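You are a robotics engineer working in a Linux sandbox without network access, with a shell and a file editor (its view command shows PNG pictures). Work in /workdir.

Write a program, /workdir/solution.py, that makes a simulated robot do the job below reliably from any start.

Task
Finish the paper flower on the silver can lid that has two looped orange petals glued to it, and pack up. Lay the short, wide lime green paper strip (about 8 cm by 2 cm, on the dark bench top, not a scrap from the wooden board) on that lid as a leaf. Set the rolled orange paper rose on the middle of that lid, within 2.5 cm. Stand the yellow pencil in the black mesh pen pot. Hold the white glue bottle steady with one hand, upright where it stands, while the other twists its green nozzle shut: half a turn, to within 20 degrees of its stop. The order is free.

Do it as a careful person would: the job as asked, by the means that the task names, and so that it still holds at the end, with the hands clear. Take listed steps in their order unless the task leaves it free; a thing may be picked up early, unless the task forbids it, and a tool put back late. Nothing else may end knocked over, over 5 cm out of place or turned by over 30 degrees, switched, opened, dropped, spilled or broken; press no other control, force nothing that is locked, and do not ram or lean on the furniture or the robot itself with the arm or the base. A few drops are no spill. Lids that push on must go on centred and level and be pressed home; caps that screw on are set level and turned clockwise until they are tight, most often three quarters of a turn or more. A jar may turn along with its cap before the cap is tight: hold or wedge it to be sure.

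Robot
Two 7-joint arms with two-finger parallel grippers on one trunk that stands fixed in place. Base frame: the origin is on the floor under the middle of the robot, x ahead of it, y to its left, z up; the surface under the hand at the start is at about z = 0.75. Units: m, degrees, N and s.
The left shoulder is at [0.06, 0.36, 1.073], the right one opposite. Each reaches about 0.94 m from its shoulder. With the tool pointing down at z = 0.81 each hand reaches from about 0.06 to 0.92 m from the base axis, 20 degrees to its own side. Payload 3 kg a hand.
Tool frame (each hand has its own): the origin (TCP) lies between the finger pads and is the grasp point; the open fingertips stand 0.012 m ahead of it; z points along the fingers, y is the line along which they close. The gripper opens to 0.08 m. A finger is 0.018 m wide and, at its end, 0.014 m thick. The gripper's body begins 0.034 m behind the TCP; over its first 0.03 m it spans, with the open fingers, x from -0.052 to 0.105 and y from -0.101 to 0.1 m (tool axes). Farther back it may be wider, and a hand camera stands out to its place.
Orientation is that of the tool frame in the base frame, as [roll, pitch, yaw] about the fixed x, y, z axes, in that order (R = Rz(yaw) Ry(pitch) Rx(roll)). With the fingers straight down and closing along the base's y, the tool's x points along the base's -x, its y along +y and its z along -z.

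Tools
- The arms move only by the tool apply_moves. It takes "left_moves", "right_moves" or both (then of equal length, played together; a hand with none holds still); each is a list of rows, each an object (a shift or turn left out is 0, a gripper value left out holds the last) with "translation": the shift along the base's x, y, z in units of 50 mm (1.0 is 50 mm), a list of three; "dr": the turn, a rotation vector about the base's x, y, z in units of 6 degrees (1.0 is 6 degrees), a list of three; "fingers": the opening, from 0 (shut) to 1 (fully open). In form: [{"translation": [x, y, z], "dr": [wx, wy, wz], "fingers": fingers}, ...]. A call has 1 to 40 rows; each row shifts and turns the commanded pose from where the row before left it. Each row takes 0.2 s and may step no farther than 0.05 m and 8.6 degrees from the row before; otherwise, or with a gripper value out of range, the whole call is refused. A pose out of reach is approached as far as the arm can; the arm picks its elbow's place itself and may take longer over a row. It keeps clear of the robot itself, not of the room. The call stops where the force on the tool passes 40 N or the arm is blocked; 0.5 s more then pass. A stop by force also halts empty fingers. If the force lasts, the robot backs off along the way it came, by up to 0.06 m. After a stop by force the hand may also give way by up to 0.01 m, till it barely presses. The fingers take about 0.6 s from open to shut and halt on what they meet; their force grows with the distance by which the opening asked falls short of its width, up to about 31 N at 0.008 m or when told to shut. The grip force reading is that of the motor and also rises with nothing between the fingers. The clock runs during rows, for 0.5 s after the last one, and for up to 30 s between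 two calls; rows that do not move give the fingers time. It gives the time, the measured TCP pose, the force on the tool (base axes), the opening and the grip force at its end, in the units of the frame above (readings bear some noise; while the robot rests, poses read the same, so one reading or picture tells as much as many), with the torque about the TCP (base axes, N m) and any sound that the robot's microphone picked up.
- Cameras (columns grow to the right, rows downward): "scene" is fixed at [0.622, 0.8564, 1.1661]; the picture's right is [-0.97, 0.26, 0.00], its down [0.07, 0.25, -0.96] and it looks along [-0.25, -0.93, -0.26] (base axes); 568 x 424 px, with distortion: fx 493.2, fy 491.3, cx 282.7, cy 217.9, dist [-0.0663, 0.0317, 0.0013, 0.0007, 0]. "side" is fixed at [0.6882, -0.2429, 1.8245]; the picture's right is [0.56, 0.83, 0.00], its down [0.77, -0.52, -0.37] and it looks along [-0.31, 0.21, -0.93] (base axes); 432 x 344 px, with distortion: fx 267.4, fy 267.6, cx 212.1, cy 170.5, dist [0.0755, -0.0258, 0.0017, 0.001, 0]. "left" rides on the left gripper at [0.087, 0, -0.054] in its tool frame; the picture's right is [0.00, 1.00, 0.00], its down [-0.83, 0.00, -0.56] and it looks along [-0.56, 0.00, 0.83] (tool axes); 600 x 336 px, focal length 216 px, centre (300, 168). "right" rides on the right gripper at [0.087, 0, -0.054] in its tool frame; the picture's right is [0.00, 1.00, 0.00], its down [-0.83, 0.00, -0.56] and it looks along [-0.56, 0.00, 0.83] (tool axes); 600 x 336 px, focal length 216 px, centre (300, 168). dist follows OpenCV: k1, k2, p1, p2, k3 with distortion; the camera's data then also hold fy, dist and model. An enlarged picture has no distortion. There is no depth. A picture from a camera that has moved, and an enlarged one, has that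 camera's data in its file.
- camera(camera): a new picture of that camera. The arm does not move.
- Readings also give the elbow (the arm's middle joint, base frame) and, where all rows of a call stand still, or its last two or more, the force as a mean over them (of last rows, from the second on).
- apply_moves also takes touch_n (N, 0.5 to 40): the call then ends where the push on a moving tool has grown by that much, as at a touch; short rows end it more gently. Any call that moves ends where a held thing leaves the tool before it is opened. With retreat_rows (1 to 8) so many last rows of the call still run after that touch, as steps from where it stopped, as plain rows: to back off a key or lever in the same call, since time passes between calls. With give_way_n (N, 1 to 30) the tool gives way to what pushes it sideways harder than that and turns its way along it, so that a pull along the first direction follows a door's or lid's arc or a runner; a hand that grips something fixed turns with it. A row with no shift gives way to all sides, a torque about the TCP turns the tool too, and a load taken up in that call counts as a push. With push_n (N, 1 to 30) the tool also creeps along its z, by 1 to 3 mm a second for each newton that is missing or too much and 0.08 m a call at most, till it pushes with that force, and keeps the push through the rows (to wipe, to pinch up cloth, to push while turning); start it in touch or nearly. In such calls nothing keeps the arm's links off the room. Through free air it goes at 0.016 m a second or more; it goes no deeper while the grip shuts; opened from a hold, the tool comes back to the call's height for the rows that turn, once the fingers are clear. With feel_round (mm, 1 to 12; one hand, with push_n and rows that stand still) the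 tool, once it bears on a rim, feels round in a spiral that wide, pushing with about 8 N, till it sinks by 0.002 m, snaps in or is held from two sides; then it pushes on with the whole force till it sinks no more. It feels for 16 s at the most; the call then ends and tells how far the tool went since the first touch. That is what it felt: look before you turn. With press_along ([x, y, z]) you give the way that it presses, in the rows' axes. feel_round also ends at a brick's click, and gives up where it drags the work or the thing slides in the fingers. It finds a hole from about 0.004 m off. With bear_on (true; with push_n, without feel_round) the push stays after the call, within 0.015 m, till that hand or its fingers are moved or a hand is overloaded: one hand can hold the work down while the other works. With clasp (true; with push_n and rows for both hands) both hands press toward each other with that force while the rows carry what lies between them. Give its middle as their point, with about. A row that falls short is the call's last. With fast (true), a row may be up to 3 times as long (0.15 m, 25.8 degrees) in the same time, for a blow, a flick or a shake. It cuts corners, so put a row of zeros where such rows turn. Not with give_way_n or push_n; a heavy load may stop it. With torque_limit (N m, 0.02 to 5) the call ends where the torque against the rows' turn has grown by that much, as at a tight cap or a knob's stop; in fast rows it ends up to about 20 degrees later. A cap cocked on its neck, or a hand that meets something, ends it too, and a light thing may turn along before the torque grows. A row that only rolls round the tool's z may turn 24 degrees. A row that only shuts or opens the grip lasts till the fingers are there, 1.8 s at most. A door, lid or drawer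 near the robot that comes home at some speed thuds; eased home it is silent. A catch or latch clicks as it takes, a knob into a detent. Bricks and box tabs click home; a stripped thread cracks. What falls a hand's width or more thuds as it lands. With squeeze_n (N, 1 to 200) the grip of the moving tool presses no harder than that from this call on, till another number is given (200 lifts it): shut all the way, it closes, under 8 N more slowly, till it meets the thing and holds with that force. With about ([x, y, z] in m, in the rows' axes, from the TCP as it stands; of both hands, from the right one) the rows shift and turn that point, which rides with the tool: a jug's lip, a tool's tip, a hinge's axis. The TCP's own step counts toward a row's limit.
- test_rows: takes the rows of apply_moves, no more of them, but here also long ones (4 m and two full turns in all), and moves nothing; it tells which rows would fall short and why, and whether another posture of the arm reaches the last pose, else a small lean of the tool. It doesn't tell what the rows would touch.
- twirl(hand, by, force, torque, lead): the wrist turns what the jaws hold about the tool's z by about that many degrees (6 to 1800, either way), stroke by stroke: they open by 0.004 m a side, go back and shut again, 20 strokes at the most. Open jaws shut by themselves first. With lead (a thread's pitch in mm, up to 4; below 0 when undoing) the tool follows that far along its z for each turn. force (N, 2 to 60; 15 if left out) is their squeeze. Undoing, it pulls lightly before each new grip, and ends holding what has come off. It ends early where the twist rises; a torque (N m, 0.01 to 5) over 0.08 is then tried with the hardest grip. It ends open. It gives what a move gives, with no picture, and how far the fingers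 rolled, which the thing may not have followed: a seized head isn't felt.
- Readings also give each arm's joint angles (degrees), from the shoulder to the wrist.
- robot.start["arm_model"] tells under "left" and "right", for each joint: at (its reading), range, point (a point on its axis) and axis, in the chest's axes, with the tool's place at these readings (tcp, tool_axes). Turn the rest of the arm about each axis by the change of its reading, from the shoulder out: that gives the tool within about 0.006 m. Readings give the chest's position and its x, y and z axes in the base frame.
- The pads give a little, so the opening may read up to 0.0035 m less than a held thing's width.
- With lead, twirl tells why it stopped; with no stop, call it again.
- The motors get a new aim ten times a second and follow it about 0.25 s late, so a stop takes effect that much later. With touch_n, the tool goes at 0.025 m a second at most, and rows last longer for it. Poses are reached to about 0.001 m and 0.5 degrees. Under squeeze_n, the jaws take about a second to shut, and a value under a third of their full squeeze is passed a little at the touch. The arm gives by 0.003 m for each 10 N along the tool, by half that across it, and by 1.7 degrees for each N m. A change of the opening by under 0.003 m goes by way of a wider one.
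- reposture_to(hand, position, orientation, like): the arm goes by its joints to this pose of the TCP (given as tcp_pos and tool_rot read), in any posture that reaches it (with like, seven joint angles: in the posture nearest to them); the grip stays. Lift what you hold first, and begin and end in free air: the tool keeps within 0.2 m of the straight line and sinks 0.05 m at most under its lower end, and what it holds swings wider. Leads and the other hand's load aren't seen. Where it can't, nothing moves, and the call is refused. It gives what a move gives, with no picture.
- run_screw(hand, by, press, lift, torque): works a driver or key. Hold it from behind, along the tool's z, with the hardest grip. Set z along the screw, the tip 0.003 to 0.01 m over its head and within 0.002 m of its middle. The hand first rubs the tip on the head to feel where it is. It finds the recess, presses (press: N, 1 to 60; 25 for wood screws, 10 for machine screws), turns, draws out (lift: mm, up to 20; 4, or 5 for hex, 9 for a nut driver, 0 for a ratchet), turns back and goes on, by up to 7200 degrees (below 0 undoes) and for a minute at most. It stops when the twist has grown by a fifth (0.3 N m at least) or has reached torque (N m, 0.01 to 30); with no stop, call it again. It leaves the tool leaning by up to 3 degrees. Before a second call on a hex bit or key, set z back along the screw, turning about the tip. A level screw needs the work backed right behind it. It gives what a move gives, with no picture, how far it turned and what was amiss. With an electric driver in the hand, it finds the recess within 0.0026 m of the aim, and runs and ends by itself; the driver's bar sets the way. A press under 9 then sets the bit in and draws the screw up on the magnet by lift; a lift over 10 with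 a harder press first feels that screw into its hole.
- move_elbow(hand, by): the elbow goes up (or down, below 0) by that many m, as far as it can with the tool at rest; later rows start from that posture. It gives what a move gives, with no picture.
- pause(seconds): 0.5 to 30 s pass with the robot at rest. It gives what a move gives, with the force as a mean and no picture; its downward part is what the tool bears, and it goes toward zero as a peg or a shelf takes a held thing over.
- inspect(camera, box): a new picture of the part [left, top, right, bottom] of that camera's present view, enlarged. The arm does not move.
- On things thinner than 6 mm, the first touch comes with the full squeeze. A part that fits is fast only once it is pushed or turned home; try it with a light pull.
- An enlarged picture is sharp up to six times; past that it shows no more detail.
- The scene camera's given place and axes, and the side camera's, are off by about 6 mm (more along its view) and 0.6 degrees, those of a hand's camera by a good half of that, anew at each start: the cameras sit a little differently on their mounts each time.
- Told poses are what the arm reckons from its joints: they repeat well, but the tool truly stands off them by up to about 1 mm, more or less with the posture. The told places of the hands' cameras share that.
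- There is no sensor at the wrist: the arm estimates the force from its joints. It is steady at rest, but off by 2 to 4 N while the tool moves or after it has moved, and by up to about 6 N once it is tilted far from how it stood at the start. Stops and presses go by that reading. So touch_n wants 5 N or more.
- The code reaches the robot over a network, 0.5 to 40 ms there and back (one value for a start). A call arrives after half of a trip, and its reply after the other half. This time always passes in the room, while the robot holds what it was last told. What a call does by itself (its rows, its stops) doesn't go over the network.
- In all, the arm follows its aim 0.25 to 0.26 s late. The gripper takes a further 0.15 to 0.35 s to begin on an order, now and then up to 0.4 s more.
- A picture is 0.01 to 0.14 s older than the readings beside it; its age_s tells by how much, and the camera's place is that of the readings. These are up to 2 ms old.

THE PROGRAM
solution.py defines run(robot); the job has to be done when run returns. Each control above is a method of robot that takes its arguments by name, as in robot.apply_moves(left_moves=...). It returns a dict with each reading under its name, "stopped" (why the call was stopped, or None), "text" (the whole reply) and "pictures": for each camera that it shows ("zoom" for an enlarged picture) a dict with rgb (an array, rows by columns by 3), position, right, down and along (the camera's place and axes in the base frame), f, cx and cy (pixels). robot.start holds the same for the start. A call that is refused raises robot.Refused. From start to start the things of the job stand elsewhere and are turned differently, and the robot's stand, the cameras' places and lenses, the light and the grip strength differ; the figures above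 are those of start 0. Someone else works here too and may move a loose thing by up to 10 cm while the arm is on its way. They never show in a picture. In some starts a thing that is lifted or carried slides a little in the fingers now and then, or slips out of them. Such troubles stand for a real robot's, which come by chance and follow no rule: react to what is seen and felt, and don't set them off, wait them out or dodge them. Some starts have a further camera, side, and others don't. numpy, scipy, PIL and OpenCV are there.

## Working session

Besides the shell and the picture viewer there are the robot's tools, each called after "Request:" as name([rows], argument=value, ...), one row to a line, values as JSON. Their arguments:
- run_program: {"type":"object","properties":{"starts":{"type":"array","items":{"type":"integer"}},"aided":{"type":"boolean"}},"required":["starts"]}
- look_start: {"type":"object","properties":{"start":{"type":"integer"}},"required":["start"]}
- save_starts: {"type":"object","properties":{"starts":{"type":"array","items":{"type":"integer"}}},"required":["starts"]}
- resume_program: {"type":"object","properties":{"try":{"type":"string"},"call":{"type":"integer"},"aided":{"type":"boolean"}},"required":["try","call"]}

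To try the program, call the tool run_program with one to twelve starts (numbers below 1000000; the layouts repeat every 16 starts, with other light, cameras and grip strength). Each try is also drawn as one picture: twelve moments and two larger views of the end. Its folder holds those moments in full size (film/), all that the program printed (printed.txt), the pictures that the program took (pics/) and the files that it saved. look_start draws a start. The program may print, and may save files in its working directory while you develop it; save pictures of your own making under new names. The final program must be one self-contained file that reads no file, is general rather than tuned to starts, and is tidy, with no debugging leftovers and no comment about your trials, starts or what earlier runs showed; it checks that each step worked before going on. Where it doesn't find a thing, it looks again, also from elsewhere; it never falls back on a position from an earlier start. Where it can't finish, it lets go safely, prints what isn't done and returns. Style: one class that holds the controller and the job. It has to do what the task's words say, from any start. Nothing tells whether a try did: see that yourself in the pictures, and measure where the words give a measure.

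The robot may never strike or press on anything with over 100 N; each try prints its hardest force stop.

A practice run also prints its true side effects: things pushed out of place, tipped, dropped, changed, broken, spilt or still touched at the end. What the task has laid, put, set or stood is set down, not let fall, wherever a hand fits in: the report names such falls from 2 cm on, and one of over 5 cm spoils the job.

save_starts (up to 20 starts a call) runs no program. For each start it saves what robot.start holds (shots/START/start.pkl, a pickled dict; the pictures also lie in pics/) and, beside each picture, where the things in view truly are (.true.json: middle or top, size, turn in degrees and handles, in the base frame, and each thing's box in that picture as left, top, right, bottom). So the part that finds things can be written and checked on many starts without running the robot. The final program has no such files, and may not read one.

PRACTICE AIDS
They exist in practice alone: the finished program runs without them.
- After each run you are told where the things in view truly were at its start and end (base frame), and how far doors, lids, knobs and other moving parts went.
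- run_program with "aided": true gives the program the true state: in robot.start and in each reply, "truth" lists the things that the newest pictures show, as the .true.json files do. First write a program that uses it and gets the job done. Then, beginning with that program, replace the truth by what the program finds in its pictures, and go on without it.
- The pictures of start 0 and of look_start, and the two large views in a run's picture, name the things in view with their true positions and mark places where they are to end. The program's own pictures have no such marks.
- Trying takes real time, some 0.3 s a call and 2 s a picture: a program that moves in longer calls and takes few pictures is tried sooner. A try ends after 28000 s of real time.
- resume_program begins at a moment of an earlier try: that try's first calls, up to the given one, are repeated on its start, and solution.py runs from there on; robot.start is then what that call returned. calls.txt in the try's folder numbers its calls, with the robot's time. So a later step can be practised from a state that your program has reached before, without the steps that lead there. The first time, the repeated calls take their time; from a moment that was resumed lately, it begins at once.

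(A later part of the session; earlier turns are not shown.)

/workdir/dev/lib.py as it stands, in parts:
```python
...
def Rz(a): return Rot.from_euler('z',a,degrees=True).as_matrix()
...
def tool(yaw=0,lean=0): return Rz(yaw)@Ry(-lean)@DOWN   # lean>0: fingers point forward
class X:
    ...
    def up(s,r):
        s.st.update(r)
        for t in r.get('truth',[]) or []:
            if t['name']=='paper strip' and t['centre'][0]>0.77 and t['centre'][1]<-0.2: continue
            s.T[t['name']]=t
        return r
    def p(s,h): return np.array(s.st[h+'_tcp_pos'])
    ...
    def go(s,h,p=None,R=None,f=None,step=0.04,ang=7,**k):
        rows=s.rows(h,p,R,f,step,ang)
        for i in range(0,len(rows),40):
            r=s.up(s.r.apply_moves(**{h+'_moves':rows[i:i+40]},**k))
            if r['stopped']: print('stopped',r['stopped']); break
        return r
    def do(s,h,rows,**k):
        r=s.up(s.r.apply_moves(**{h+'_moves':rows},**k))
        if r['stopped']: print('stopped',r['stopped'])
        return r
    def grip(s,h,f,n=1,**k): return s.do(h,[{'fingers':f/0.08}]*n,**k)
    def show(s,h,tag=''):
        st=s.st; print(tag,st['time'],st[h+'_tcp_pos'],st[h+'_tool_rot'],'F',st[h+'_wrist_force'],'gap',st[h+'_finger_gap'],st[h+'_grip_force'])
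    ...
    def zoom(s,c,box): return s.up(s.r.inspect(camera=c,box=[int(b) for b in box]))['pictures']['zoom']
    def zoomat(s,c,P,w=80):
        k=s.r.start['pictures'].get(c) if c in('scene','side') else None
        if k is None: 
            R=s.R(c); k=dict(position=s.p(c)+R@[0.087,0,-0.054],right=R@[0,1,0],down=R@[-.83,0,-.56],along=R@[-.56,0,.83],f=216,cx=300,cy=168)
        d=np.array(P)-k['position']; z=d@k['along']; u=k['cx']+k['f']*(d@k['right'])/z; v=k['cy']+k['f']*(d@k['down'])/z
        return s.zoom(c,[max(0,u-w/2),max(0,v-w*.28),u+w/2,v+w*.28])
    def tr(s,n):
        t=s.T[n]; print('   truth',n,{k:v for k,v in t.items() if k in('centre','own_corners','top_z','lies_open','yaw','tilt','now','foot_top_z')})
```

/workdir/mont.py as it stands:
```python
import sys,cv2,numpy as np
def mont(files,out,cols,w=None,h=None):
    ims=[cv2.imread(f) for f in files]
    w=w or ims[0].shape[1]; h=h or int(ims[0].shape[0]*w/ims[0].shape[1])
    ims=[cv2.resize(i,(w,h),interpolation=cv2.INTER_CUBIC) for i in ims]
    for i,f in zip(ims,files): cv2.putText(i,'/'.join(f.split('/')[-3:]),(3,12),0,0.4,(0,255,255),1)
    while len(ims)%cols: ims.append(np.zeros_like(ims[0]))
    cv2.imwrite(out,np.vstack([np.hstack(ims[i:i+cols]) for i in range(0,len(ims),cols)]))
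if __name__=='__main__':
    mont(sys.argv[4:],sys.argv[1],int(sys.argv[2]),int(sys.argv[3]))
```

View /tmp/a.png

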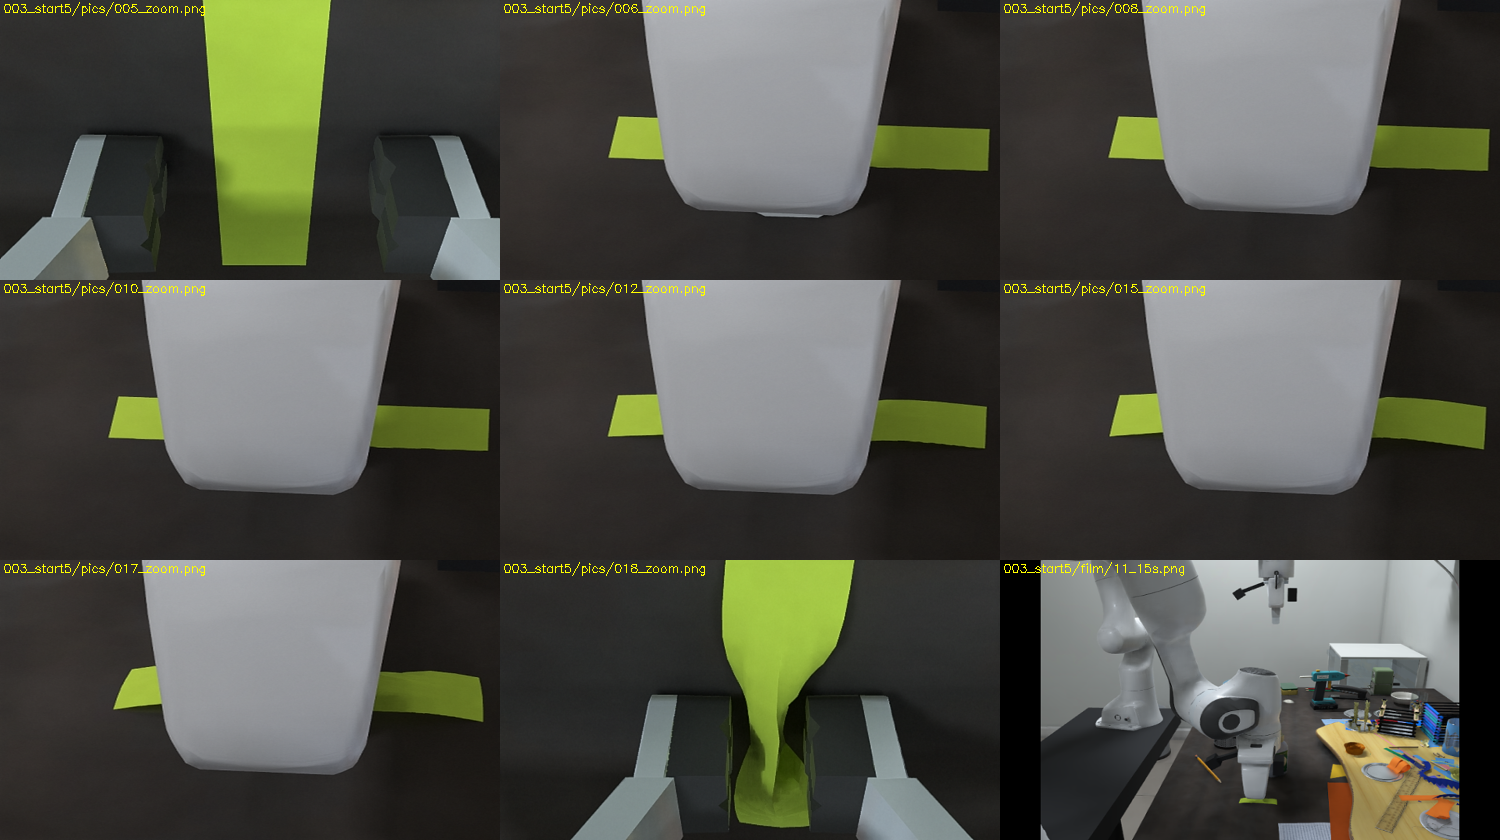

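```bash
cd /workdir; python3 - <<'E'
import re
s=open('dev/lib.py').read()
s=s.replace("return s.zoom(c,[max(0,u-w/2),max(0,v-w*.28),u+w/2,v+w*.28])","H,W=s.r.start['pictures'][c]['rgb'].shape[:2]\n        return s.zoom(c,[max(0,u-w/2),max(0,v-w*.28),min(W,u+w/2),min(H,v+w*.28)])")
s=s.replace("if t['name']=='paper strip' and t['centre'][0]>0.77 and t['centre'][1]<-0.2: continue","if t['name']=='paper strip' and 'can lid with two petals' in s.T:\n                l=s.T['can lid with two petals']['centre']\n                if t['centre'][0]>l[0]+0.03 and t['centre'][1]<l[1]-0.08: continue")
open('dev/lib.py','w').write(s)
E
cat > dev/e1.py <<'E'
def run(robot):
    x=X(robot); h='right'
    c=np.array(x.T['paper strip']['centre'])
    x.go(h,c+[0,0,0.15],tool(88),f=0.04)
    x.go(h,c+[0,0,0.02]); x.show(h,'above')
    x.go(h,c+[0,0,0.005],step=0.002,touch_n=5); x.show(h,'touch')
    x.do(h,[{}]*3,push_n=4); x.show(h,'push')
    x.zoomat(h,c,250); x.zoomat('scene',c,70)
    for g in [0.025,0.012,0.0]:
        x.grip(h,g,n=3,squeeze_n=10); x.show(h,'g%.3f'%g)
        x.zoomat('scene',c,70); x.tr('paper strip')
    x.go(h,x.p(h)+[0,0,0.04],step=0.005); x.show(h,'up')
    x.zoomat(h,x.p(h),300); x.zoomat('scene',c+[0,0,.02],90);x.tr('paper strip')
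    x.go(h,x.p(h)+[0,0,-0.037],step=0.005); x.show(h,'down')
    x.grip(h,0.04)
    x.go(h,x.p(h)+[0,0,0.04],step=0.005); x.show(h,'up')
    x.zoomat('scene',c,70);x.tr('paper strip')
    robot.pause(seconds=5)
    x.zoomat(h,c,200);x.tr('paper strip')
E
cat dev/lib.py dev/e1.py > solution.py
```

```text
(no output)
```

Request:
run_program(starts=[5], aided=true)

```text
start 5: the program ran to its end; ended at 30 s after 21 calls; force stops 0; side effects: none; picture: runs/004_start5/film.png
truly, at the start (base frame, m): paper strip middle [0.48, -0.15, 0.75], its own corners [[0.439, -0.139, 0.75], [0.438, -0.159, 0.75], [0.521, -0.161, 0.75], [0.522, -0.142, 0.75]], 100% lying open; can lid with two petals middle [0.759, -0.069, 0.791], turned -90.0 degrees; paper rose middle [0.717, 0.041, 0.801], turned -18.0 degrees; pencil middle [0.349, -0.005, 0.753], turned 121.0 degrees; pen pot middle [0.382, 0.156, 0.799], turned -142.0 degrees; glue bottle middle [0.522, -0.021, 0.808], turned 34.0 degrees; glue nozzle middle [0.522, -0.021, 0.879], turned to 180.0 degrees (shut 0.0, open 180.0); glue bottle collar middle [0.522, -0.021, 0.861], turned 34.0 degrees; tassel stand middle [0.772, 0.217, 0.838], turned -90.0 degrees; paper scrap middle [0.724, 0.25, 0.79], its own corners [[0.714, 0.256, 0.79], [0.719, 0.244, 0.79], [0.729, 0.236, 0.79], [0.733, 0.262, 0.79]], 100% lying open; paper scrap middle [0.742, 0.225, 0.79], its own corners [[0.734, 0.261, 0.79], [0.723, 0.191, 0.79], [0.748, 0.183, 0.79], [0.764, 0.266, 0.79]], 100% lying open; hot glue stick middle [0.631, 0.488, 0.884], slid to 0.0 (shut 0.0, open 0.044); glue gun switch middle [0.671, 0.495, 0.907], slid to 0.0 (shut 0.0, open 0.012)
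truly, at the end (base frame, m): paper strip middle [0.494, -0.15, 0.757], its own corners [[0.47, -0.143, 0.75], [0.473, -0.162, 0.75], [0.519, -0.156, 0.75], [0.517, -0.137, 0.75]], 65% lying open; can lid with two petals middle [0.759, -0.069, 0.791], turned -90.0 degrees; paper rose middle [0.717, 0.041, 0.801], turned -18.0 degrees; pencil middle [0.349, -0.005, 0.753], turned 121.0 degrees; pen pot middle [0.382, 0.156, 0.799], turned -142.0 degrees; glue bottle middle [0.522, -0.021, 0.808], turned 34.0 degrees; glue nozzle middle [0.522, -0.021, 0.879], turned to 180.0 degrees (shut 0.0, open 180.0); glue bottle collar middle [0.522, -0.021, 0.861], turned 34.0 degrees; paper sheet middle [0.67, -0.17, 0.751], its own corners [[0.64, -0.058, 0.75], [0.617, -0.279, 0.751], [0.704, -0.285, 0.751], [0.721, -0.059, 0.75]], 100% lying open; paper sheet middle [0.683, 0.001, 0.75], its own corners [[0.666, 0.037, 0.75], [0.648, -0.039, 0.75], [0.702, -0.02, 0.75], [0.716, 0.026, 0.75]], 100% lying open; ruler middle [0.785, -0.154, 0.791], turned -121.0 degrees; paper strip middle [0.807, -0.18, 0.792], its own corners [[0.765, -0.171, 0.792], [0.765, -0.191, 0.792], [0.848, -0.188, 0.793], [0.848, -0.168, 0.792]], 100% lying open; paper petal middle [0.794, -0.044, 0.801], its own corners [[0.775, -0.044, 0.792], [0.784, -0.061, 0.793], [0.812, -0.044, 0.804], [0.803, -0.028, 0.804]], 100% lying open; paper petal middle [0.803, -0.066, 0.802], its own corners [[0.785, -0.06, 0.793], [0.788, -0.079, 0.792], [0.819, -0.073, 0.806], [0.816, -0.054, 0.806]], 99% lying open; paper strip middle [0.83, -0.214, 0.792], its own corners [[0.852, -0.177, 0.79], [0.794, -0.237, 0.794], [0.808, -0.25, 0.794], [0.866, -0.191, 0.79]], 100% lying open; paper strip middle [0.832, -0.219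, 0.793], its own corners [[0.851, -0.181, 0.791], [0.797, -0.243, 0.796], [0.812, -0.256, 0.796], [0.866, -0.194, 0.791]], 100% lying open
truly, parts that move: glue nozzle turns from 0 (shut) to 180 (open) degrees: 180 at the start, 180 to 180 on the way, 180 at the end; hot glue stick slides from 0 (shut) to 44 (open) mm: 0 at the start, 0 to 0 on the way, 0 at the end; glue gun switch slides from 0 (shut) to 12 (open) mm: 0 at the start, 0 to 0 on the way, 0 at the end
above 4.5 [0.4799, -0.1501, 0.7702] [179.8, 0.1, -92.1] F [0.6, 1.2, -0.8] gap 0.04 0.1
stopped stopped in row 6 (right hand): the force on the tool changed by as much as was asked; the commanded pose now lies on the row's line, as far along as the tool got
touch 6.3 [0.4798, -0.1505, 0.7634] [179.9, 0.1, -92.1] F [1.2, -0.4, 0.4] gap 0.04 0.0
push 7.4 [0.4798, -0.1504, 0.7633] [-180.0, 0.1, -92.2] F [1.8, 0.3, 4.6] gap 0.04 0.1
g0.025 11.0 [0.4803, -0.1497, 0.7635] [-179.9, 0.2, -91.9] F [-0.4, 0.2, 5.1] gap 0.0251 1.0
   truth paper strip {'centre': [0.48, -0.149, 0.754], 'top_z': 0.764, 'own_corners': [[0.446, -0.139, 0.75], [0.446, -0.158, 0.75], [0.514, -0.16, 0.75], [0.514, -0.14, 0.75]], 'lies_open': 0.96}
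g0.012 13.7 [0.4801, -0.1499, 0.7635] [-179.9, 0.2, -92.0] F [0.6, 1.7, 6.0] gap 0.0046 0.6
   truth paper strip {'centre': [0.48, -0.149, 0.754], 'top_z': 0.766, 'own_corners': [[0.454, -0.139, 0.75], [0.453, -0.159, 0.75], [0.506, -0.16, 0.75], [0.506, -0.14, 0.75]], 'lies_open': 0.76}
g0.000 16.2 [0.4801, -0.1501, 0.7635] [-179.9, 0.2, -92.0] F [-0.8, 3.0, 6.4] gap 0.0018 10.0
   truth paper strip {'centre': [0.48, -0.15, 0.754], 'top_z': 0.767, 'own_corners': [[0.458, -0.139, 0.75], [0.457, -0.159, 0.75], [0.502, -0.16, 0.75], [0.502, -0.14, 0.75]], 'lies_open': 0.64}
up 18.5 [0.4797, -0.1503, 0.8009] [-179.9, 0.2, -92.0] F [0.2, 1.5, -0.7] gap 0.0018 9.7
   truth paper strip {'centre': [0.48, -0.15, 0.789], 'top_z': 0.804, 'own_corners': [[0.46, -0.14, 0.779], [0.459, -0.159, 0.779], [0.5, -0.16, 0.779], [0.501, -0.141, 0.779]], 'lies_open': 0.56}
down 20.7 [0.4796, -0.1496, 0.7647] [-179.9, 0.2, -92.0] F [-0.4, 1.1, -0.7] gap 0.0018 10.3
up 24.4 [0.4796, -0.1501, 0.8036] [-179.9, 0.2, -92.0] F [0.0, 0.7, -1.6] gap 0.0398 0.0
   truth paper strip {'centre': [0.494, -0.15, 0.757], 'top_z': 0.771, 'own_corners': [[0.47, -0.143, 0.75], [0.473, -0.162, 0.75], [0.519, -0.156, 0.75], [0.517, -0.137, 0.75]], 'lies_open': 0.65}
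   truth paper strip {'centre': [0.494, -0.15, 0.757], 'top_z': 0.771, 'own_corners': [[0.47, -0.143, 0.75], [0.473, -0.162, 0.75], [0.519, -0.156, 0.75], [0.517, -0.137, 0.75]], 'lies_open': 0.65}
```

```bash
cd /workdir; R=$(ls -d runs/* | tail -1); cut -c1-230 $R/printed.txt | head -8; python3 mont.py /tmp/a.png 3 500 $(ls $R/pics/*zoom.png)
```

```text
above 4.5 [0.4799, -0.1501, 0.7702] [179.8, 0.1, -92.1] F [0.6, 1.2, -0.8] gap 0.04 0.1
stopped stopped in row 6 (right hand): the force on the tool changed by as much as was asked; the commanded pose now lies on the row's line, as far along as the tool got
touch 6.3 [0.4798, -0.1505, 0.7634] [179.9, 0.1, -92.1] F [1.2, -0.4, 0.4] gap 0.04 0.0
push 7.4 [0.4798, -0.1504, 0.7633] [-180.0, 0.1, -92.2] F [1.8, 0.3, 4.6] gap 0.04 0.1
g0.025 11.0 [0.4803, -0.1497, 0.7635] [-179.9, 0.2, -91.9] F [-0.4, 0.2, 5.1] gap 0.0251 1.0
   truth paper strip {'centre': [0.48, -0.149, 0.754], 'top_z': 0.764, 'own_corners': [[0.446, -0.139, 0.75], [0.446, -0.158, 0.75], [0.514, -0.16, 0.75], [0.514, -0.14, 0.75]], 'lies_open': 0.96}
g0.012 13.7 [0.4801, -0.1499, 0.7635] [-179.9, 0.2, -92.0] F [0.6, 1.7, 6.0] gap 0.0046 0.6
   truth paper strip {'centre': [0.48, -0.149, 0.754], 'top_z': 0.766, 'own_corners': [[0.454, -0.139, 0.75], [0.453, -0.159, 0.75], [0.506, -0.16, 0.75], [0.506, -0.14, 0.75]], 'lies_open': 0.76}
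```

View /tmp/a.png

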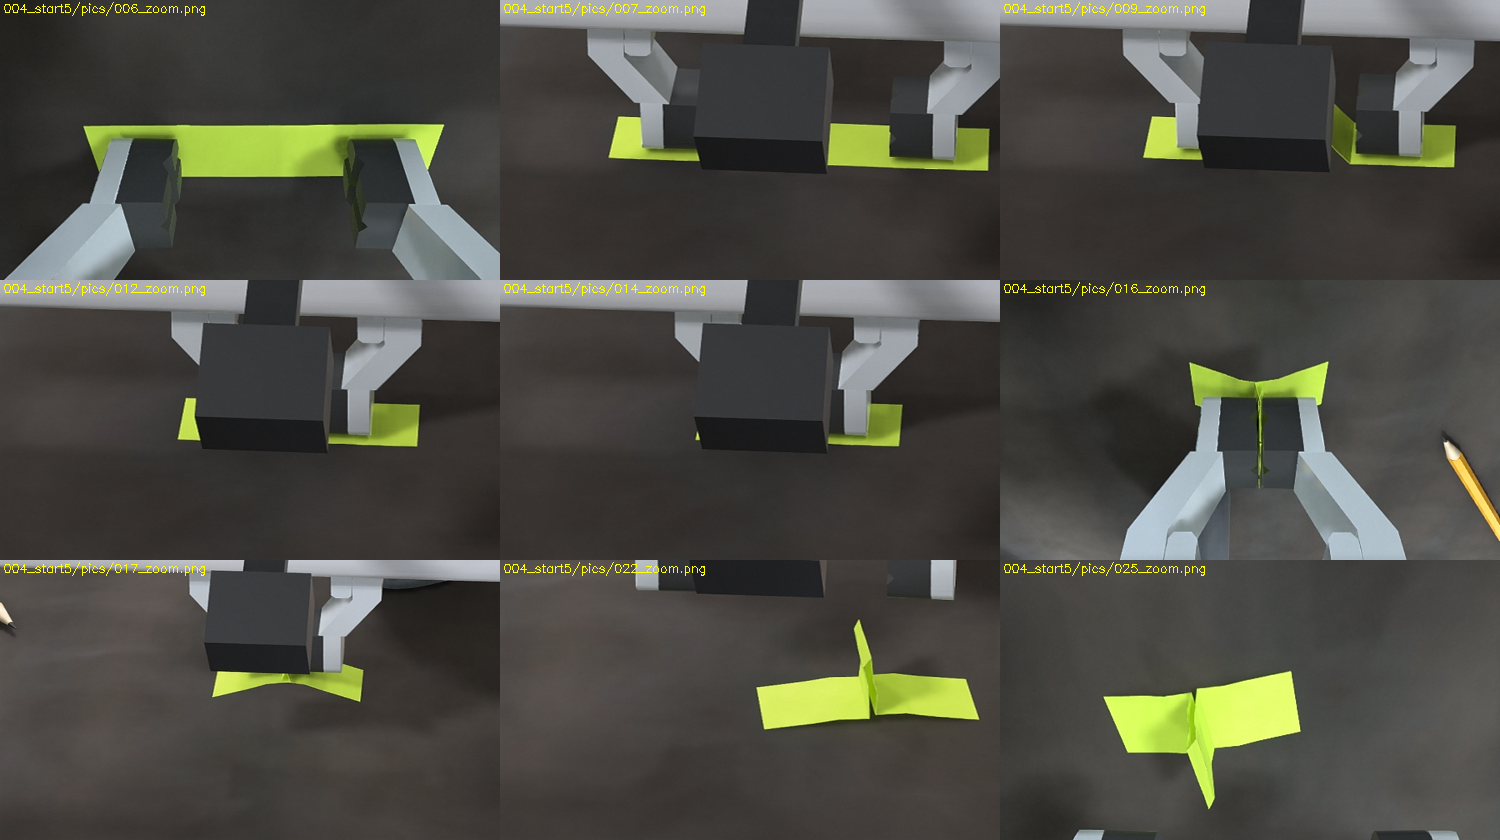

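```bash
cd /workdir; cat > dev/e1.py <<'E'
import time
def run(robot):
    x=X(robot); h='right'
    c=np.array(x.T['paper strip']['centre'])
    x.go(h,c+[0,0,0.15],tool(88),f=0.02)
    for w in [0.012,0.02,0.03]:
        t0=time.time()
        c=np.array(x.T['paper strip']['centre']); c[2]=0.75
        x.go(h,c+[0,0,0.018],tool(88),f=w); x.grip(h,w,n=2)
        x.go(h,c+[0,0,0.005],step=0.002,touch_n=5)
        x.do(h,[{}]*2,push_n=4); x.show(h,'push')
        x.grip(h,0,n=3,squeeze_n=8); x.show(h,'g')
        x.go(h,x.p(h)+[0,0,0.03],step=0.01); x.show(h,'up')
        x.zoomat(h,x.p(h),200); x.tr('paper strip')
        x.go(h,c+[0,0,0.018],step=0.01)
        x.go(h,c+[0,0,0.005],step=0.002,touch_n=5)
        x.do(h,[{}]*2,push_n=4); x.show(h,'push')
        x.grip(h,w+0.004,n=3,squeeze_n=200); x.show(h,'open')
        x.zoomat(h,x.p(h),200);x.tr('paper strip')
        x.go(h,x.p(h)+[0.0,0.02,0.04]*np.array([0,0,1]),step=0.01)
        x.zoomat(h,c,150);x.tr('paper strip')
E
cat dev/lib.py dev/e1.py | sed "s/print('stopped',r\['stopped'\])/print('stopped',r['stopped'][:70]) if 'as was asked' not in r['stopped'] else 0/" > solution.py
```

```text
(no output)
```

Request:
run_program(starts=[5], aided=true)

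```text
start 5: the program ran to its end; ended at 51 s after 43 calls; force stops 0; side effects: none; picture: runs/005_start5/film.png
truly, at the start (base frame, m): paper strip middle [0.48, -0.15, 0.75], its own corners [[0.439, -0.139, 0.75], [0.438, -0.159, 0.75], [0.521, -0.161, 0.75], [0.522, -0.142, 0.75]], 100% lying open; can lid with two petals middle [0.759, -0.069, 0.791], turned -90.0 degrees; paper rose middle [0.717, 0.041, 0.801], turned -18.0 degrees; pencil middle [0.349, -0.005, 0.753], turned 121.0 degrees; pen pot middle [0.382, 0.156, 0.799], turned -142.0 degrees; glue bottle middle [0.522, -0.021, 0.808], turned 34.0 degrees; glue nozzle middle [0.522, -0.021, 0.879], turned to 180.0 degrees (shut 0.0, open 180.0); glue bottle collar middle [0.522, -0.021, 0.861], turned 34.0 degrees; tassel stand middle [0.772, 0.217, 0.838], turned -90.0 degrees; paper scrap middle [0.724, 0.25, 0.79], its own corners [[0.714, 0.256, 0.79], [0.719, 0.244, 0.79], [0.729, 0.236, 0.79], [0.733, 0.262, 0.79]], 100% lying open; paper scrap middle [0.742, 0.225, 0.79], its own corners [[0.734, 0.261, 0.79], [0.723, 0.191, 0.79], [0.748, 0.183, 0.79], [0.764, 0.266, 0.79]], 100% lying open; hot glue stick middle [0.631, 0.488, 0.884], slid to 0.0 (shut 0.0, open 0.044); glue gun switch middle [0.671, 0.495, 0.907], slid to 0.0 (shut 0.0, open 0.012)
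truly, at the end (base frame, m): paper strip middle [0.477, -0.15, 0.754], its own corners [[0.448, -0.14, 0.753], [0.448, -0.16, 0.753], [0.506, -0.161, 0.751], [0.507, -0.142, 0.751]], 75% lying open; can lid with two petals middle [0.759, -0.069, 0.791], turned -90.0 degrees; paper rose middle [0.717, 0.041, 0.801], turned -18.0 degrees; pencil middle [0.349, -0.005, 0.753], turned 121.0 degrees; pen pot middle [0.382, 0.156, 0.799], turned -142.0 degrees; glue bottle middle [0.522, -0.021, 0.808], turned 34.0 degrees; glue nozzle middle [0.522, -0.021, 0.879], turned to 180.0 degrees (shut 0.0, open 180.0); glue bottle collar middle [0.522, -0.021, 0.861], turned 34.0 degrees; paper sheet middle [0.67, -0.17, 0.751], its own corners [[0.64, -0.058, 0.75], [0.617, -0.279, 0.751], [0.704, -0.285, 0.751], [0.721, -0.059, 0.75]], 100% lying open; paper sheet middle [0.683, 0.001, 0.75], its own corners [[0.666, 0.037, 0.75], [0.648, -0.039, 0.75], [0.702, -0.02, 0.75], [0.716, 0.026, 0.75]], 100% lying open; ruler middle [0.785, -0.154, 0.791], turned -121.0 degrees; paper strip middle [0.807, -0.18, 0.792], its own corners [[0.765, -0.171, 0.792], [0.765, -0.191, 0.792], [0.848, -0.188, 0.793], [0.848, -0.168, 0.792]], 100% lying open; paper petal middle [0.794, -0.044, 0.801], its own corners [[0.775, -0.044, 0.792], [0.784, -0.061, 0.793], [0.812, -0.044, 0.804], [0.803, -0.028, 0.804]], 100% lying open; paper petal middle [0.803, -0.066, 0.802], its own corners [[0.785, -0.06, 0.793], [0.788, -0.079, 0.792], [0.819, -0.073, 0.806], [0.816, -0.054, 0.806]], 99% lying open; paper strip middle [0.83, -0.214, 0.792], its own corners [[0.852, -0.177, 0.79], [0.794, -0.237, 0.794], [0.808, -0.25, 0.794], [0.866, -0.191, 0.79]], 100% lying open; paper strip middle [0.832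, -0.219, 0.793], its own corners [[0.851, -0.181, 0.791], [0.797, -0.243, 0.796], [0.812, -0.256, 0.796], [0.866, -0.194, 0.791]], 100% lying open
truly, parts that move: glue nozzle turns from 0 (shut) to 180 (open) degrees: 180 at the start, 180 to 180 on the way, 180 at the end; hot glue stick slides from 0 (shut) to 44 (open) mm: 0 at the start, 0 to 0 on the way, 0 at the end; glue gun switch slides from 0 (shut) to 12 (open) mm: 0 at the start, 0 to 0 on the way, 0 at the end
 gap 0.0158 0.0
   truth paper strip {'centre': [0.476, -0.15, 0.75], 'top_z': 0.75, 'own_corners': [[0.435, -0.139, 0.75], [0.435, -0.158, 0.75], [0.515, -0.163, 0.75], [0.517, -0.144, 0.75]], 'lies_open': 1.0}
   truth paper strip {'centre': [0.469, -0.151, 0.75], 'top_z': 0.75, 'own_corners': [[0.429, -0.14, 0.75], [0.428, -0.16, 0.75], [0.509, -0.163, 0.75], [0.51, -0.144, 0.75]], 'lies_open': 1.0}
push 22.2 [0.4694, -0.1512, 0.7632] [179.9, 0.0, -92.0] F [1.2, 0.2, 3.9] gap 0.02 0.0
g 24.6 [0.4696, -0.1511, 0.7632] [-179.9, 0.0, -91.9] F [-0.1, 0.2, 3.8] gap 0.0015 20.3
up 25.9 [0.4694, -0.1514, 0.7916] [-180.0, 0.0, -92.0] F [2.4, 0.2, 0.0] gap 0.0015 20.4
   truth paper strip {'centre': [0.469, -0.151, 0.777], 'top_z': 0.784, 'own_corners': [[0.437, -0.141, 0.772], [0.437, -0.16, 0.772], [0.502, -0.162, 0.777], [0.503, -0.143, 0.776]], 'lies_open': 0.86}
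push 29.4 [0.4691, -0.1513, 0.7633] [-179.9, 0.1, -92.0] F [0.9, -0.6, 5.1] gap 0.0015 20.9
open 31.6 [0.4691, -0.1512, 0.7634] [-180.0, 0.0, -91.9] F [0.8, 0.4, 0.1] gap 0.0235 0.1
   truth paper strip {'centre': [0.469, -0.151, 0.751], 'top_z': 0.756, 'own_corners': [[0.435, -0.14, 0.75], [0.435, -0.16, 0.75], [0.503, -0.162, 0.75], [0.504, -0.143, 0.75]], 'lies_open': 0.92}
   truth paper strip {'centre': [0.469, -0.151, 0.751], 'top_z': 0.757, 'own_corners': [[0.435, -0.14, 0.75], [0.435, -0.16, 0.75], [0.502, -0.162, 0.75], [0.503, -0.143, 0.75]], 'lies_open': 0.9}
push 37.8 [0.4694, -0.151, 0.7634] [180.0, -0.1, -92.1] F [0.7, 0.6, 5.2] gap 0.0297 0.3
g 42.0 [0.4694, -0.1508, 0.7634] [-179.9, 0.0, -92.0] F [-0.1, 0.1, 4.0] gap 0.0015 28.4
up 43.3 [0.469, -0.1512, 0.7913] [-179.9, -0.1, -92.0] F [1.4, 0.2, -0.7] gap 0.0015 28.6
   truth paper strip {'centre': [0.469, -0.151, 0.78], 'top_z': 0.794, 'own_corners': [[0.449, -0.14, 0.769], [0.448, -0.16, 0.77], [0.49, -0.161, 0.772], [0.491, -0.142, 0.772]], 'lies_open': 0.53}
push 46.9 [0.4694, -0.1506, 0.7631] [-179.9, -0.1, -92.1] F [1.6, 0.7, 5.1] gap 0.0015 28.4
open 49.1 [0.4694, -0.1506, 0.7633] [180.0, -0.1, -92.1] F [1.7, -0.1, -0.8] gap 0.0337 0.0
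   truth paper strip {'centre': [0.473, -0.15, 0.753], 'top_z': 0.762, 'own_corners': [[0.44, -0.14, 0.75], [0.439, -0.159, 0.75], [0.507, -0.161, 0.75], [0.507, -0.142, 0.75]], 'lies_open': 0.91}
   truth paper strip {'centre': [0.477, -0.15, 0.754], 'top_z': 0.765, 'own_corners': [[0.448, -0.14, 0.753], [0.448, -0.16, 0.753], [0.506, -0.161, 0.751], [0.507, -0.142, 0.751]], 'lies_open': 0.75}
```

```bash
cd /workdir; R=$(ls -d runs/* | tail -1); cut -c1-230 $R/printed.txt | head -12; python3 mont.py /tmp/a.png 3 450 $(ls $R/pics/*zoom.png)
```

```text
push 7.7 [0.4802, -0.1502, 0.7633] [-179.9, 0.0, -92.0] F [-1.0, -0.2, 6.4] gap 0.0119 0.6
g 9.7 [0.4802, -0.15, 0.7633] [-179.9, 0.1, -91.9] F [-1.2, -0.9, 6.5] gap 0.0 34.8
up 11.0 [0.48, -0.1507, 0.7911] [-179.9, 0.1, -91.9] F [-0.4, 1.4, 0.1] gap 0.0 35.0
   truth paper strip {'centre': [0.485, -0.151, 0.75], 'top_z': 0.75, 'own_corners': [[0.445, -0.139, 0.75], [0.445, -0.159, 0.75], [0.525, -0.163, 0.75], [0.527, -0.144, 0.75]], 'lies_open': 1.0}
push 14.6 [0.4803, -0.1503, 0.7632] [-179.9, 0.1, -91.9] F [-0.3, 3.2, 4.1] gap 0.0 35.3
open 16.1 [0.48, -0.1502, 0.7633] [-179.9, 0.1, -91.9] F [0.6, 1.5, 3.7] gap 0.0158 0.0
   truth paper strip {'centre': [0.476, -0.15, 0.75], 'top_z': 0.75, 'own_corners': [[0.435, -0.139, 0.75], [0.435, -0.158, 0.75], [0.515, -0.163, 0.75], [0.517, -0.144, 0.75]], 'lies_open': 1.0}
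   truth paper strip {'centre': [0.469, -0.151, 0.75], 'top_z': 0.75, 'own_corners': [[0.429, -0.14, 0.75], [0.428, -0.16, 0.75], [0.509, -0.163, 0.75], [0.51, -0.144, 0.75]], 'lies_open': 1.0}
push 22.2 [0.4694, -0.1512, 0.7632] [179.9, 0.0, -92.0] F [1.2, 0.2, 3.9] gap 0.02 0.0
g 24.6 [0.4696, -0.1511, 0.7632] [-179.9, 0.0, -91.9] F [-0.1, 0.2, 3.8] gap 0.0015 20.3
up 25.9 [0.4694, -0.1514, 0.7916] [-180.0, 0.0, -92.0] F [2.4, 0.2, 0.0] gap 0.0015 20.4
   truth paper strip {'centre': [0.469, -0.151, 0.777], 'top_z': 0.784, 'own_corners': [[0.437, -0.141, 0.772], [0.437, -0.16, 0.772], [0.502, -0.162, 0.777], [0.503, -0.143, 0.776]], 'lies_open': 0.86}
```

View /tmp/a.png

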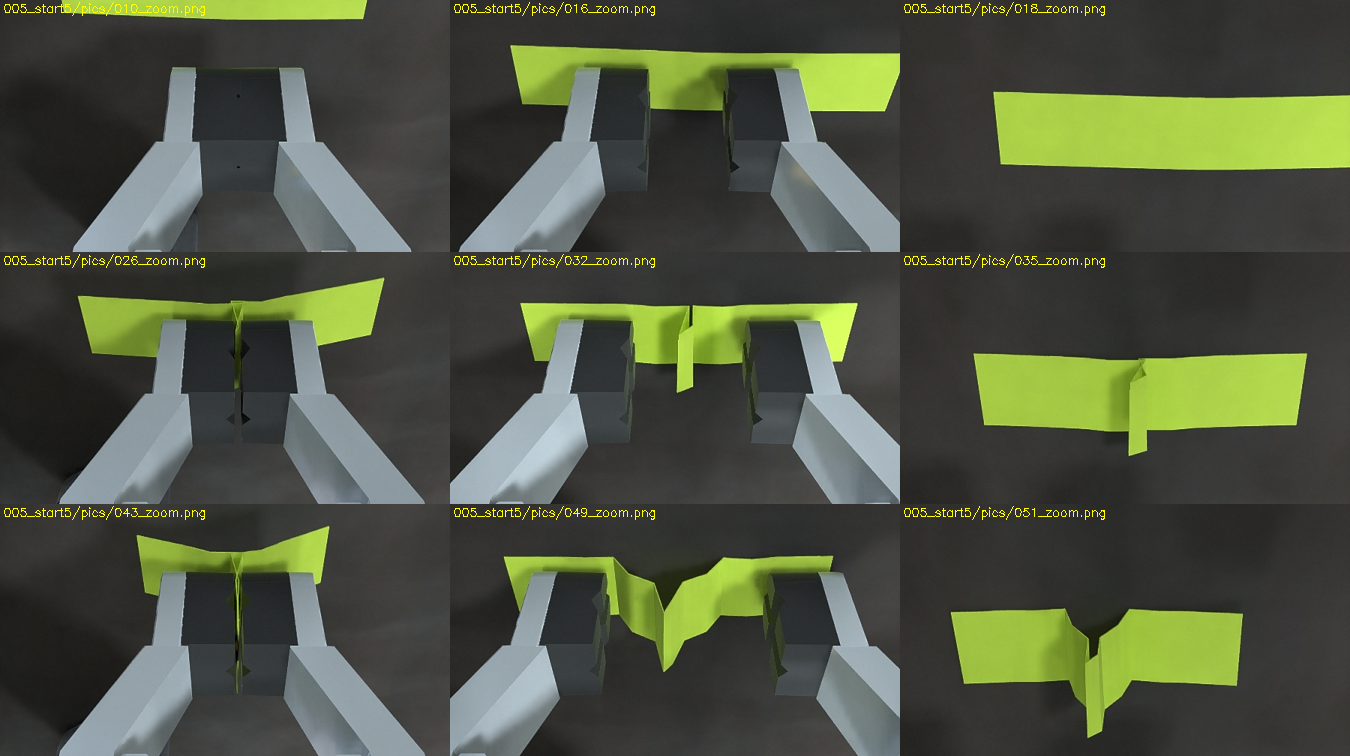

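```bash
cd /workdir; sed -i "s/print('stopped',r\['stopped'\])/(print('stopped',r['stopped'][:150]) if 'as was asked' not in r['stopped'] else 0)/" dev/lib.py; cat >> dev/lib.py <<'E'
def lookR(a,up=(0,0,1)):
    """tool rotation such that the hand camera looks along a with picture-up ~ up"""
    a=np.array(a,float); a/=np.linalg.norm(a); r=np.cross(a,up); r/=np.linalg.norm(r); d=np.cross(a,r)
    C=np.array([[0,1,0],[-.8277,0,-.5612],[-.5612,0,.8277]]).T
    return np.array([r,d,a]).T@C.T
def rpy(R): return [float(v) for v in Rot.from_matrix(R).as_euler('xyz',degrees=True)]
E
cat > dev/e2.py <<'E'
def run(robot):
    x=X(robot)
    b=np.array(x.T['glue bottle']['centre'])
    def camto(h,c,a,up=(0,0,1)):
        R=lookR(a,up); p=np.array(c)-R@[0.087,0,-0.054]
        x.up(robot.reposture_to(hand=h,position=[float(v) for v in p],orientation=rpy(R))); x.show(h); print(x.st[h+'_joint angles'])
    x.go('left',[0.45,0.25,1.05],tool(0),f=0.02)
    camto('right',[0.45,-0.25,1.12],[0,1,0])
    x.zoom('right',[150,40,450,240])
    x.go('left',R=tool(-90))
    x.zoom('right',[150,40,450,240])
    x.go('left',R=tool(-175))
    x.zoom('right',[150,40,450,240])
    a=Rz(124)@[1,0,0]
    x.go('left',[0.45,0.4,1.15],tool(0))
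    camto('right',b-0.25*a+[0,0,0.09],a*np.cos(.2)-[0,0,np.sin(.2)])
    x.zoomat('right',b+[0,0,.015],260)
    x.zoomat('right',b+[0,0,.065],100)
    a=Rz(34)@[1,0,0]
    camto('right',b-0.25*a+[0,0,0.14],a*np.cos(.4)-[0,0,np.sin(.4)])
    x.zoomat('right',b+[0,0,.015],260)
E
cat dev/lib.py dev/e2.py > solution.py
```

```text
(no output)
```

Request:
run_program(starts=[5], aided=true)

```text
start 5: the program crashed; ended at 1 s after 2 calls; force stops 0; side effects: none; picture: runs/006_start5/film.png
truly, at the start (base frame, m): paper strip middle [0.48, -0.15, 0.75], its own corners [[0.439, -0.139, 0.75], [0.438, -0.159, 0.75], [0.521, -0.161, 0.75], [0.522, -0.142, 0.75]], 100% lying open; can lid with two petals middle [0.759, -0.069, 0.791], turned -90.0 degrees; paper rose middle [0.717, 0.041, 0.801], turned -18.0 degrees; pencil middle [0.349, -0.005, 0.753], turned 121.0 degrees; pen pot middle [0.382, 0.156, 0.799], turned -142.0 degrees; glue bottle middle [0.522, -0.021, 0.808], turned 34.0 degrees; glue nozzle middle [0.522, -0.021, 0.879], turned to 180.0 degrees (shut 0.0, open 180.0); glue bottle collar middle [0.522, -0.021, 0.861], turned 34.0 degrees; tassel stand middle [0.772, 0.217, 0.838], turned -90.0 degrees; paper scrap middle [0.724, 0.25, 0.79], its own corners [[0.714, 0.256, 0.79], [0.719, 0.244, 0.79], [0.729, 0.236, 0.79], [0.733, 0.262, 0.79]], 100% lying open; paper scrap middle [0.742, 0.225, 0.79], its own corners [[0.734, 0.261, 0.79], [0.723, 0.191, 0.79], [0.748, 0.183, 0.79], [0.764, 0.266, 0.79]], 100% lying open; hot glue stick middle [0.631, 0.488, 0.884], slid to 0.0 (shut 0.0, open 0.044); glue gun switch middle [0.671, 0.495, 0.907], slid to 0.0 (shut 0.0, open 0.012)
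truly, at the end (base frame, m): paper strip middle [0.48, -0.15, 0.75], its own corners [[0.439, -0.139, 0.75], [0.438, -0.159, 0.75], [0.521, -0.161, 0.75], [0.522, -0.142, 0.75]], 100% lying open; can lid with two petals middle [0.759, -0.069, 0.791], turned -90.0 degrees; paper rose middle [0.717, 0.041, 0.801], turned -18.0 degrees; pencil middle [0.349, -0.005, 0.753], turned 121.0 degrees; pen pot middle [0.382, 0.156, 0.799], turned -142.0 degrees; glue bottle middle [0.522, -0.021, 0.808], turned 34.0 degrees; glue nozzle middle [0.522, -0.021, 0.879], turned to 180.0 degrees (shut 0.0, open 180.0); glue bottle collar middle [0.522, -0.021, 0.861], turned 34.0 degrees; hot glue stick middle [0.631, 0.488, 0.884], slid to 0.0 (shut 0.0, open 0.044); glue gun switch middle [0.671, 0.495, 0.907], slid to 0.0 (shut 0.0, open 0.012); paper scrap middle [0.724, 0.25, 0.79], its own corners [[0.714, 0.256, 0.79], [0.719, 0.244, 0.79], [0.729, 0.236, 0.79], [0.733, 0.262, 0.79]], 100% lying open; paper scrap middle [0.742, 0.225, 0.79], its own corners [[0.734, 0.261, 0.79], [0.723, 0.191, 0.79], [0.748, 0.183, 0.79], [0.764, 0.266, 0.79]], 100% lying open; tassel stand middle [0.772, 0.217, 0.838], turned -90.0 degrees; glue gun middle [0.721, 0.503, 0.838], turned 10.0 degrees; glue gun trigger middle [0.716, 0.503, 0.849], slid to -0.0 (shut 0.0, open 0.01); wiping cloth middle [0.749, 0.303, 0.751], its own corners [[0.676, 0.367, 0.752], [0.691, 0.23, 0.752], [0.819, 0.239, 0.751], [0.803, 0.377, 0.752]], 100% lying open
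truly, parts that move: glue nozzle turns from 0 (shut) to 180 (open) degrees: 180 at the start, 180 to 180 on the way, 180 at the end; hot glue stick slides from 0 (shut) to 44 (open) mm: 0 at the start, 0 to 0 on the way, 0 at the end; glue gun switch slides from 0 (shut) to 12 (open) mm: 0 at the start, 0 to 0 on the way, 0 at the end; glue gun trigger slides from 0 (shut) to 10 (open) mm: -0 at the start, -0 to -0 on the way, -0 at the end
Traceback (most recent call last):
  File "solution.py", line 66, in run
    camto('right',[0.45,-0.25,1.12],[0,1,0])
    ~~~~~^^^^^^^^^^^^^^^^^^^^^^^^^^^^^^^^^^^
  File "solution.py", line 64, in camto
    x.up(robot.reposture_to(hand=h,position=[float(v) for v in p],orientation=rpy(R))); x.show(h); print(x.st[h+'_joint angles'])
         ~~~~~~~~~~~~~~~~~~^^^^^^^^^^^^^^^^^^^^^^^^^^^^^^^^^^^^^^^^^^^^^^^^^^^^^^^^^^
Refused: it found no way there; nothing moved
```

```bash
cd /workdir; R=$(ls -d runs/* | tail -1); python3 mont.py /tmp/a.png 2 800 $(ls $R/pics/*zoom.png)
```

```text
ls: cannot access 'runs/006_start5/pics/*zoom.png': No such file or directory
Traceback (most recent call last):
  File "/workdir/mont.py", line 10, in <module>
    mont(sys.argv[4:],sys.argv[1],int(sys.argv[2]),int(sys.argv[3]))
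    ~~~~^^^^^^^^^^^^^^^^^^^^^^^^^^^^^^^^^^^^^^^^^^^^^^^^^^^^^^^^^^^^
  File "/workdir/mont.py", line 4, in mont
    w=w or ims[0].shape[1]; h=h or int(ims[0].shape[0]*w/ims[0].shape[1])
                                       ~~~^^^
IndexError: list index out of range
```

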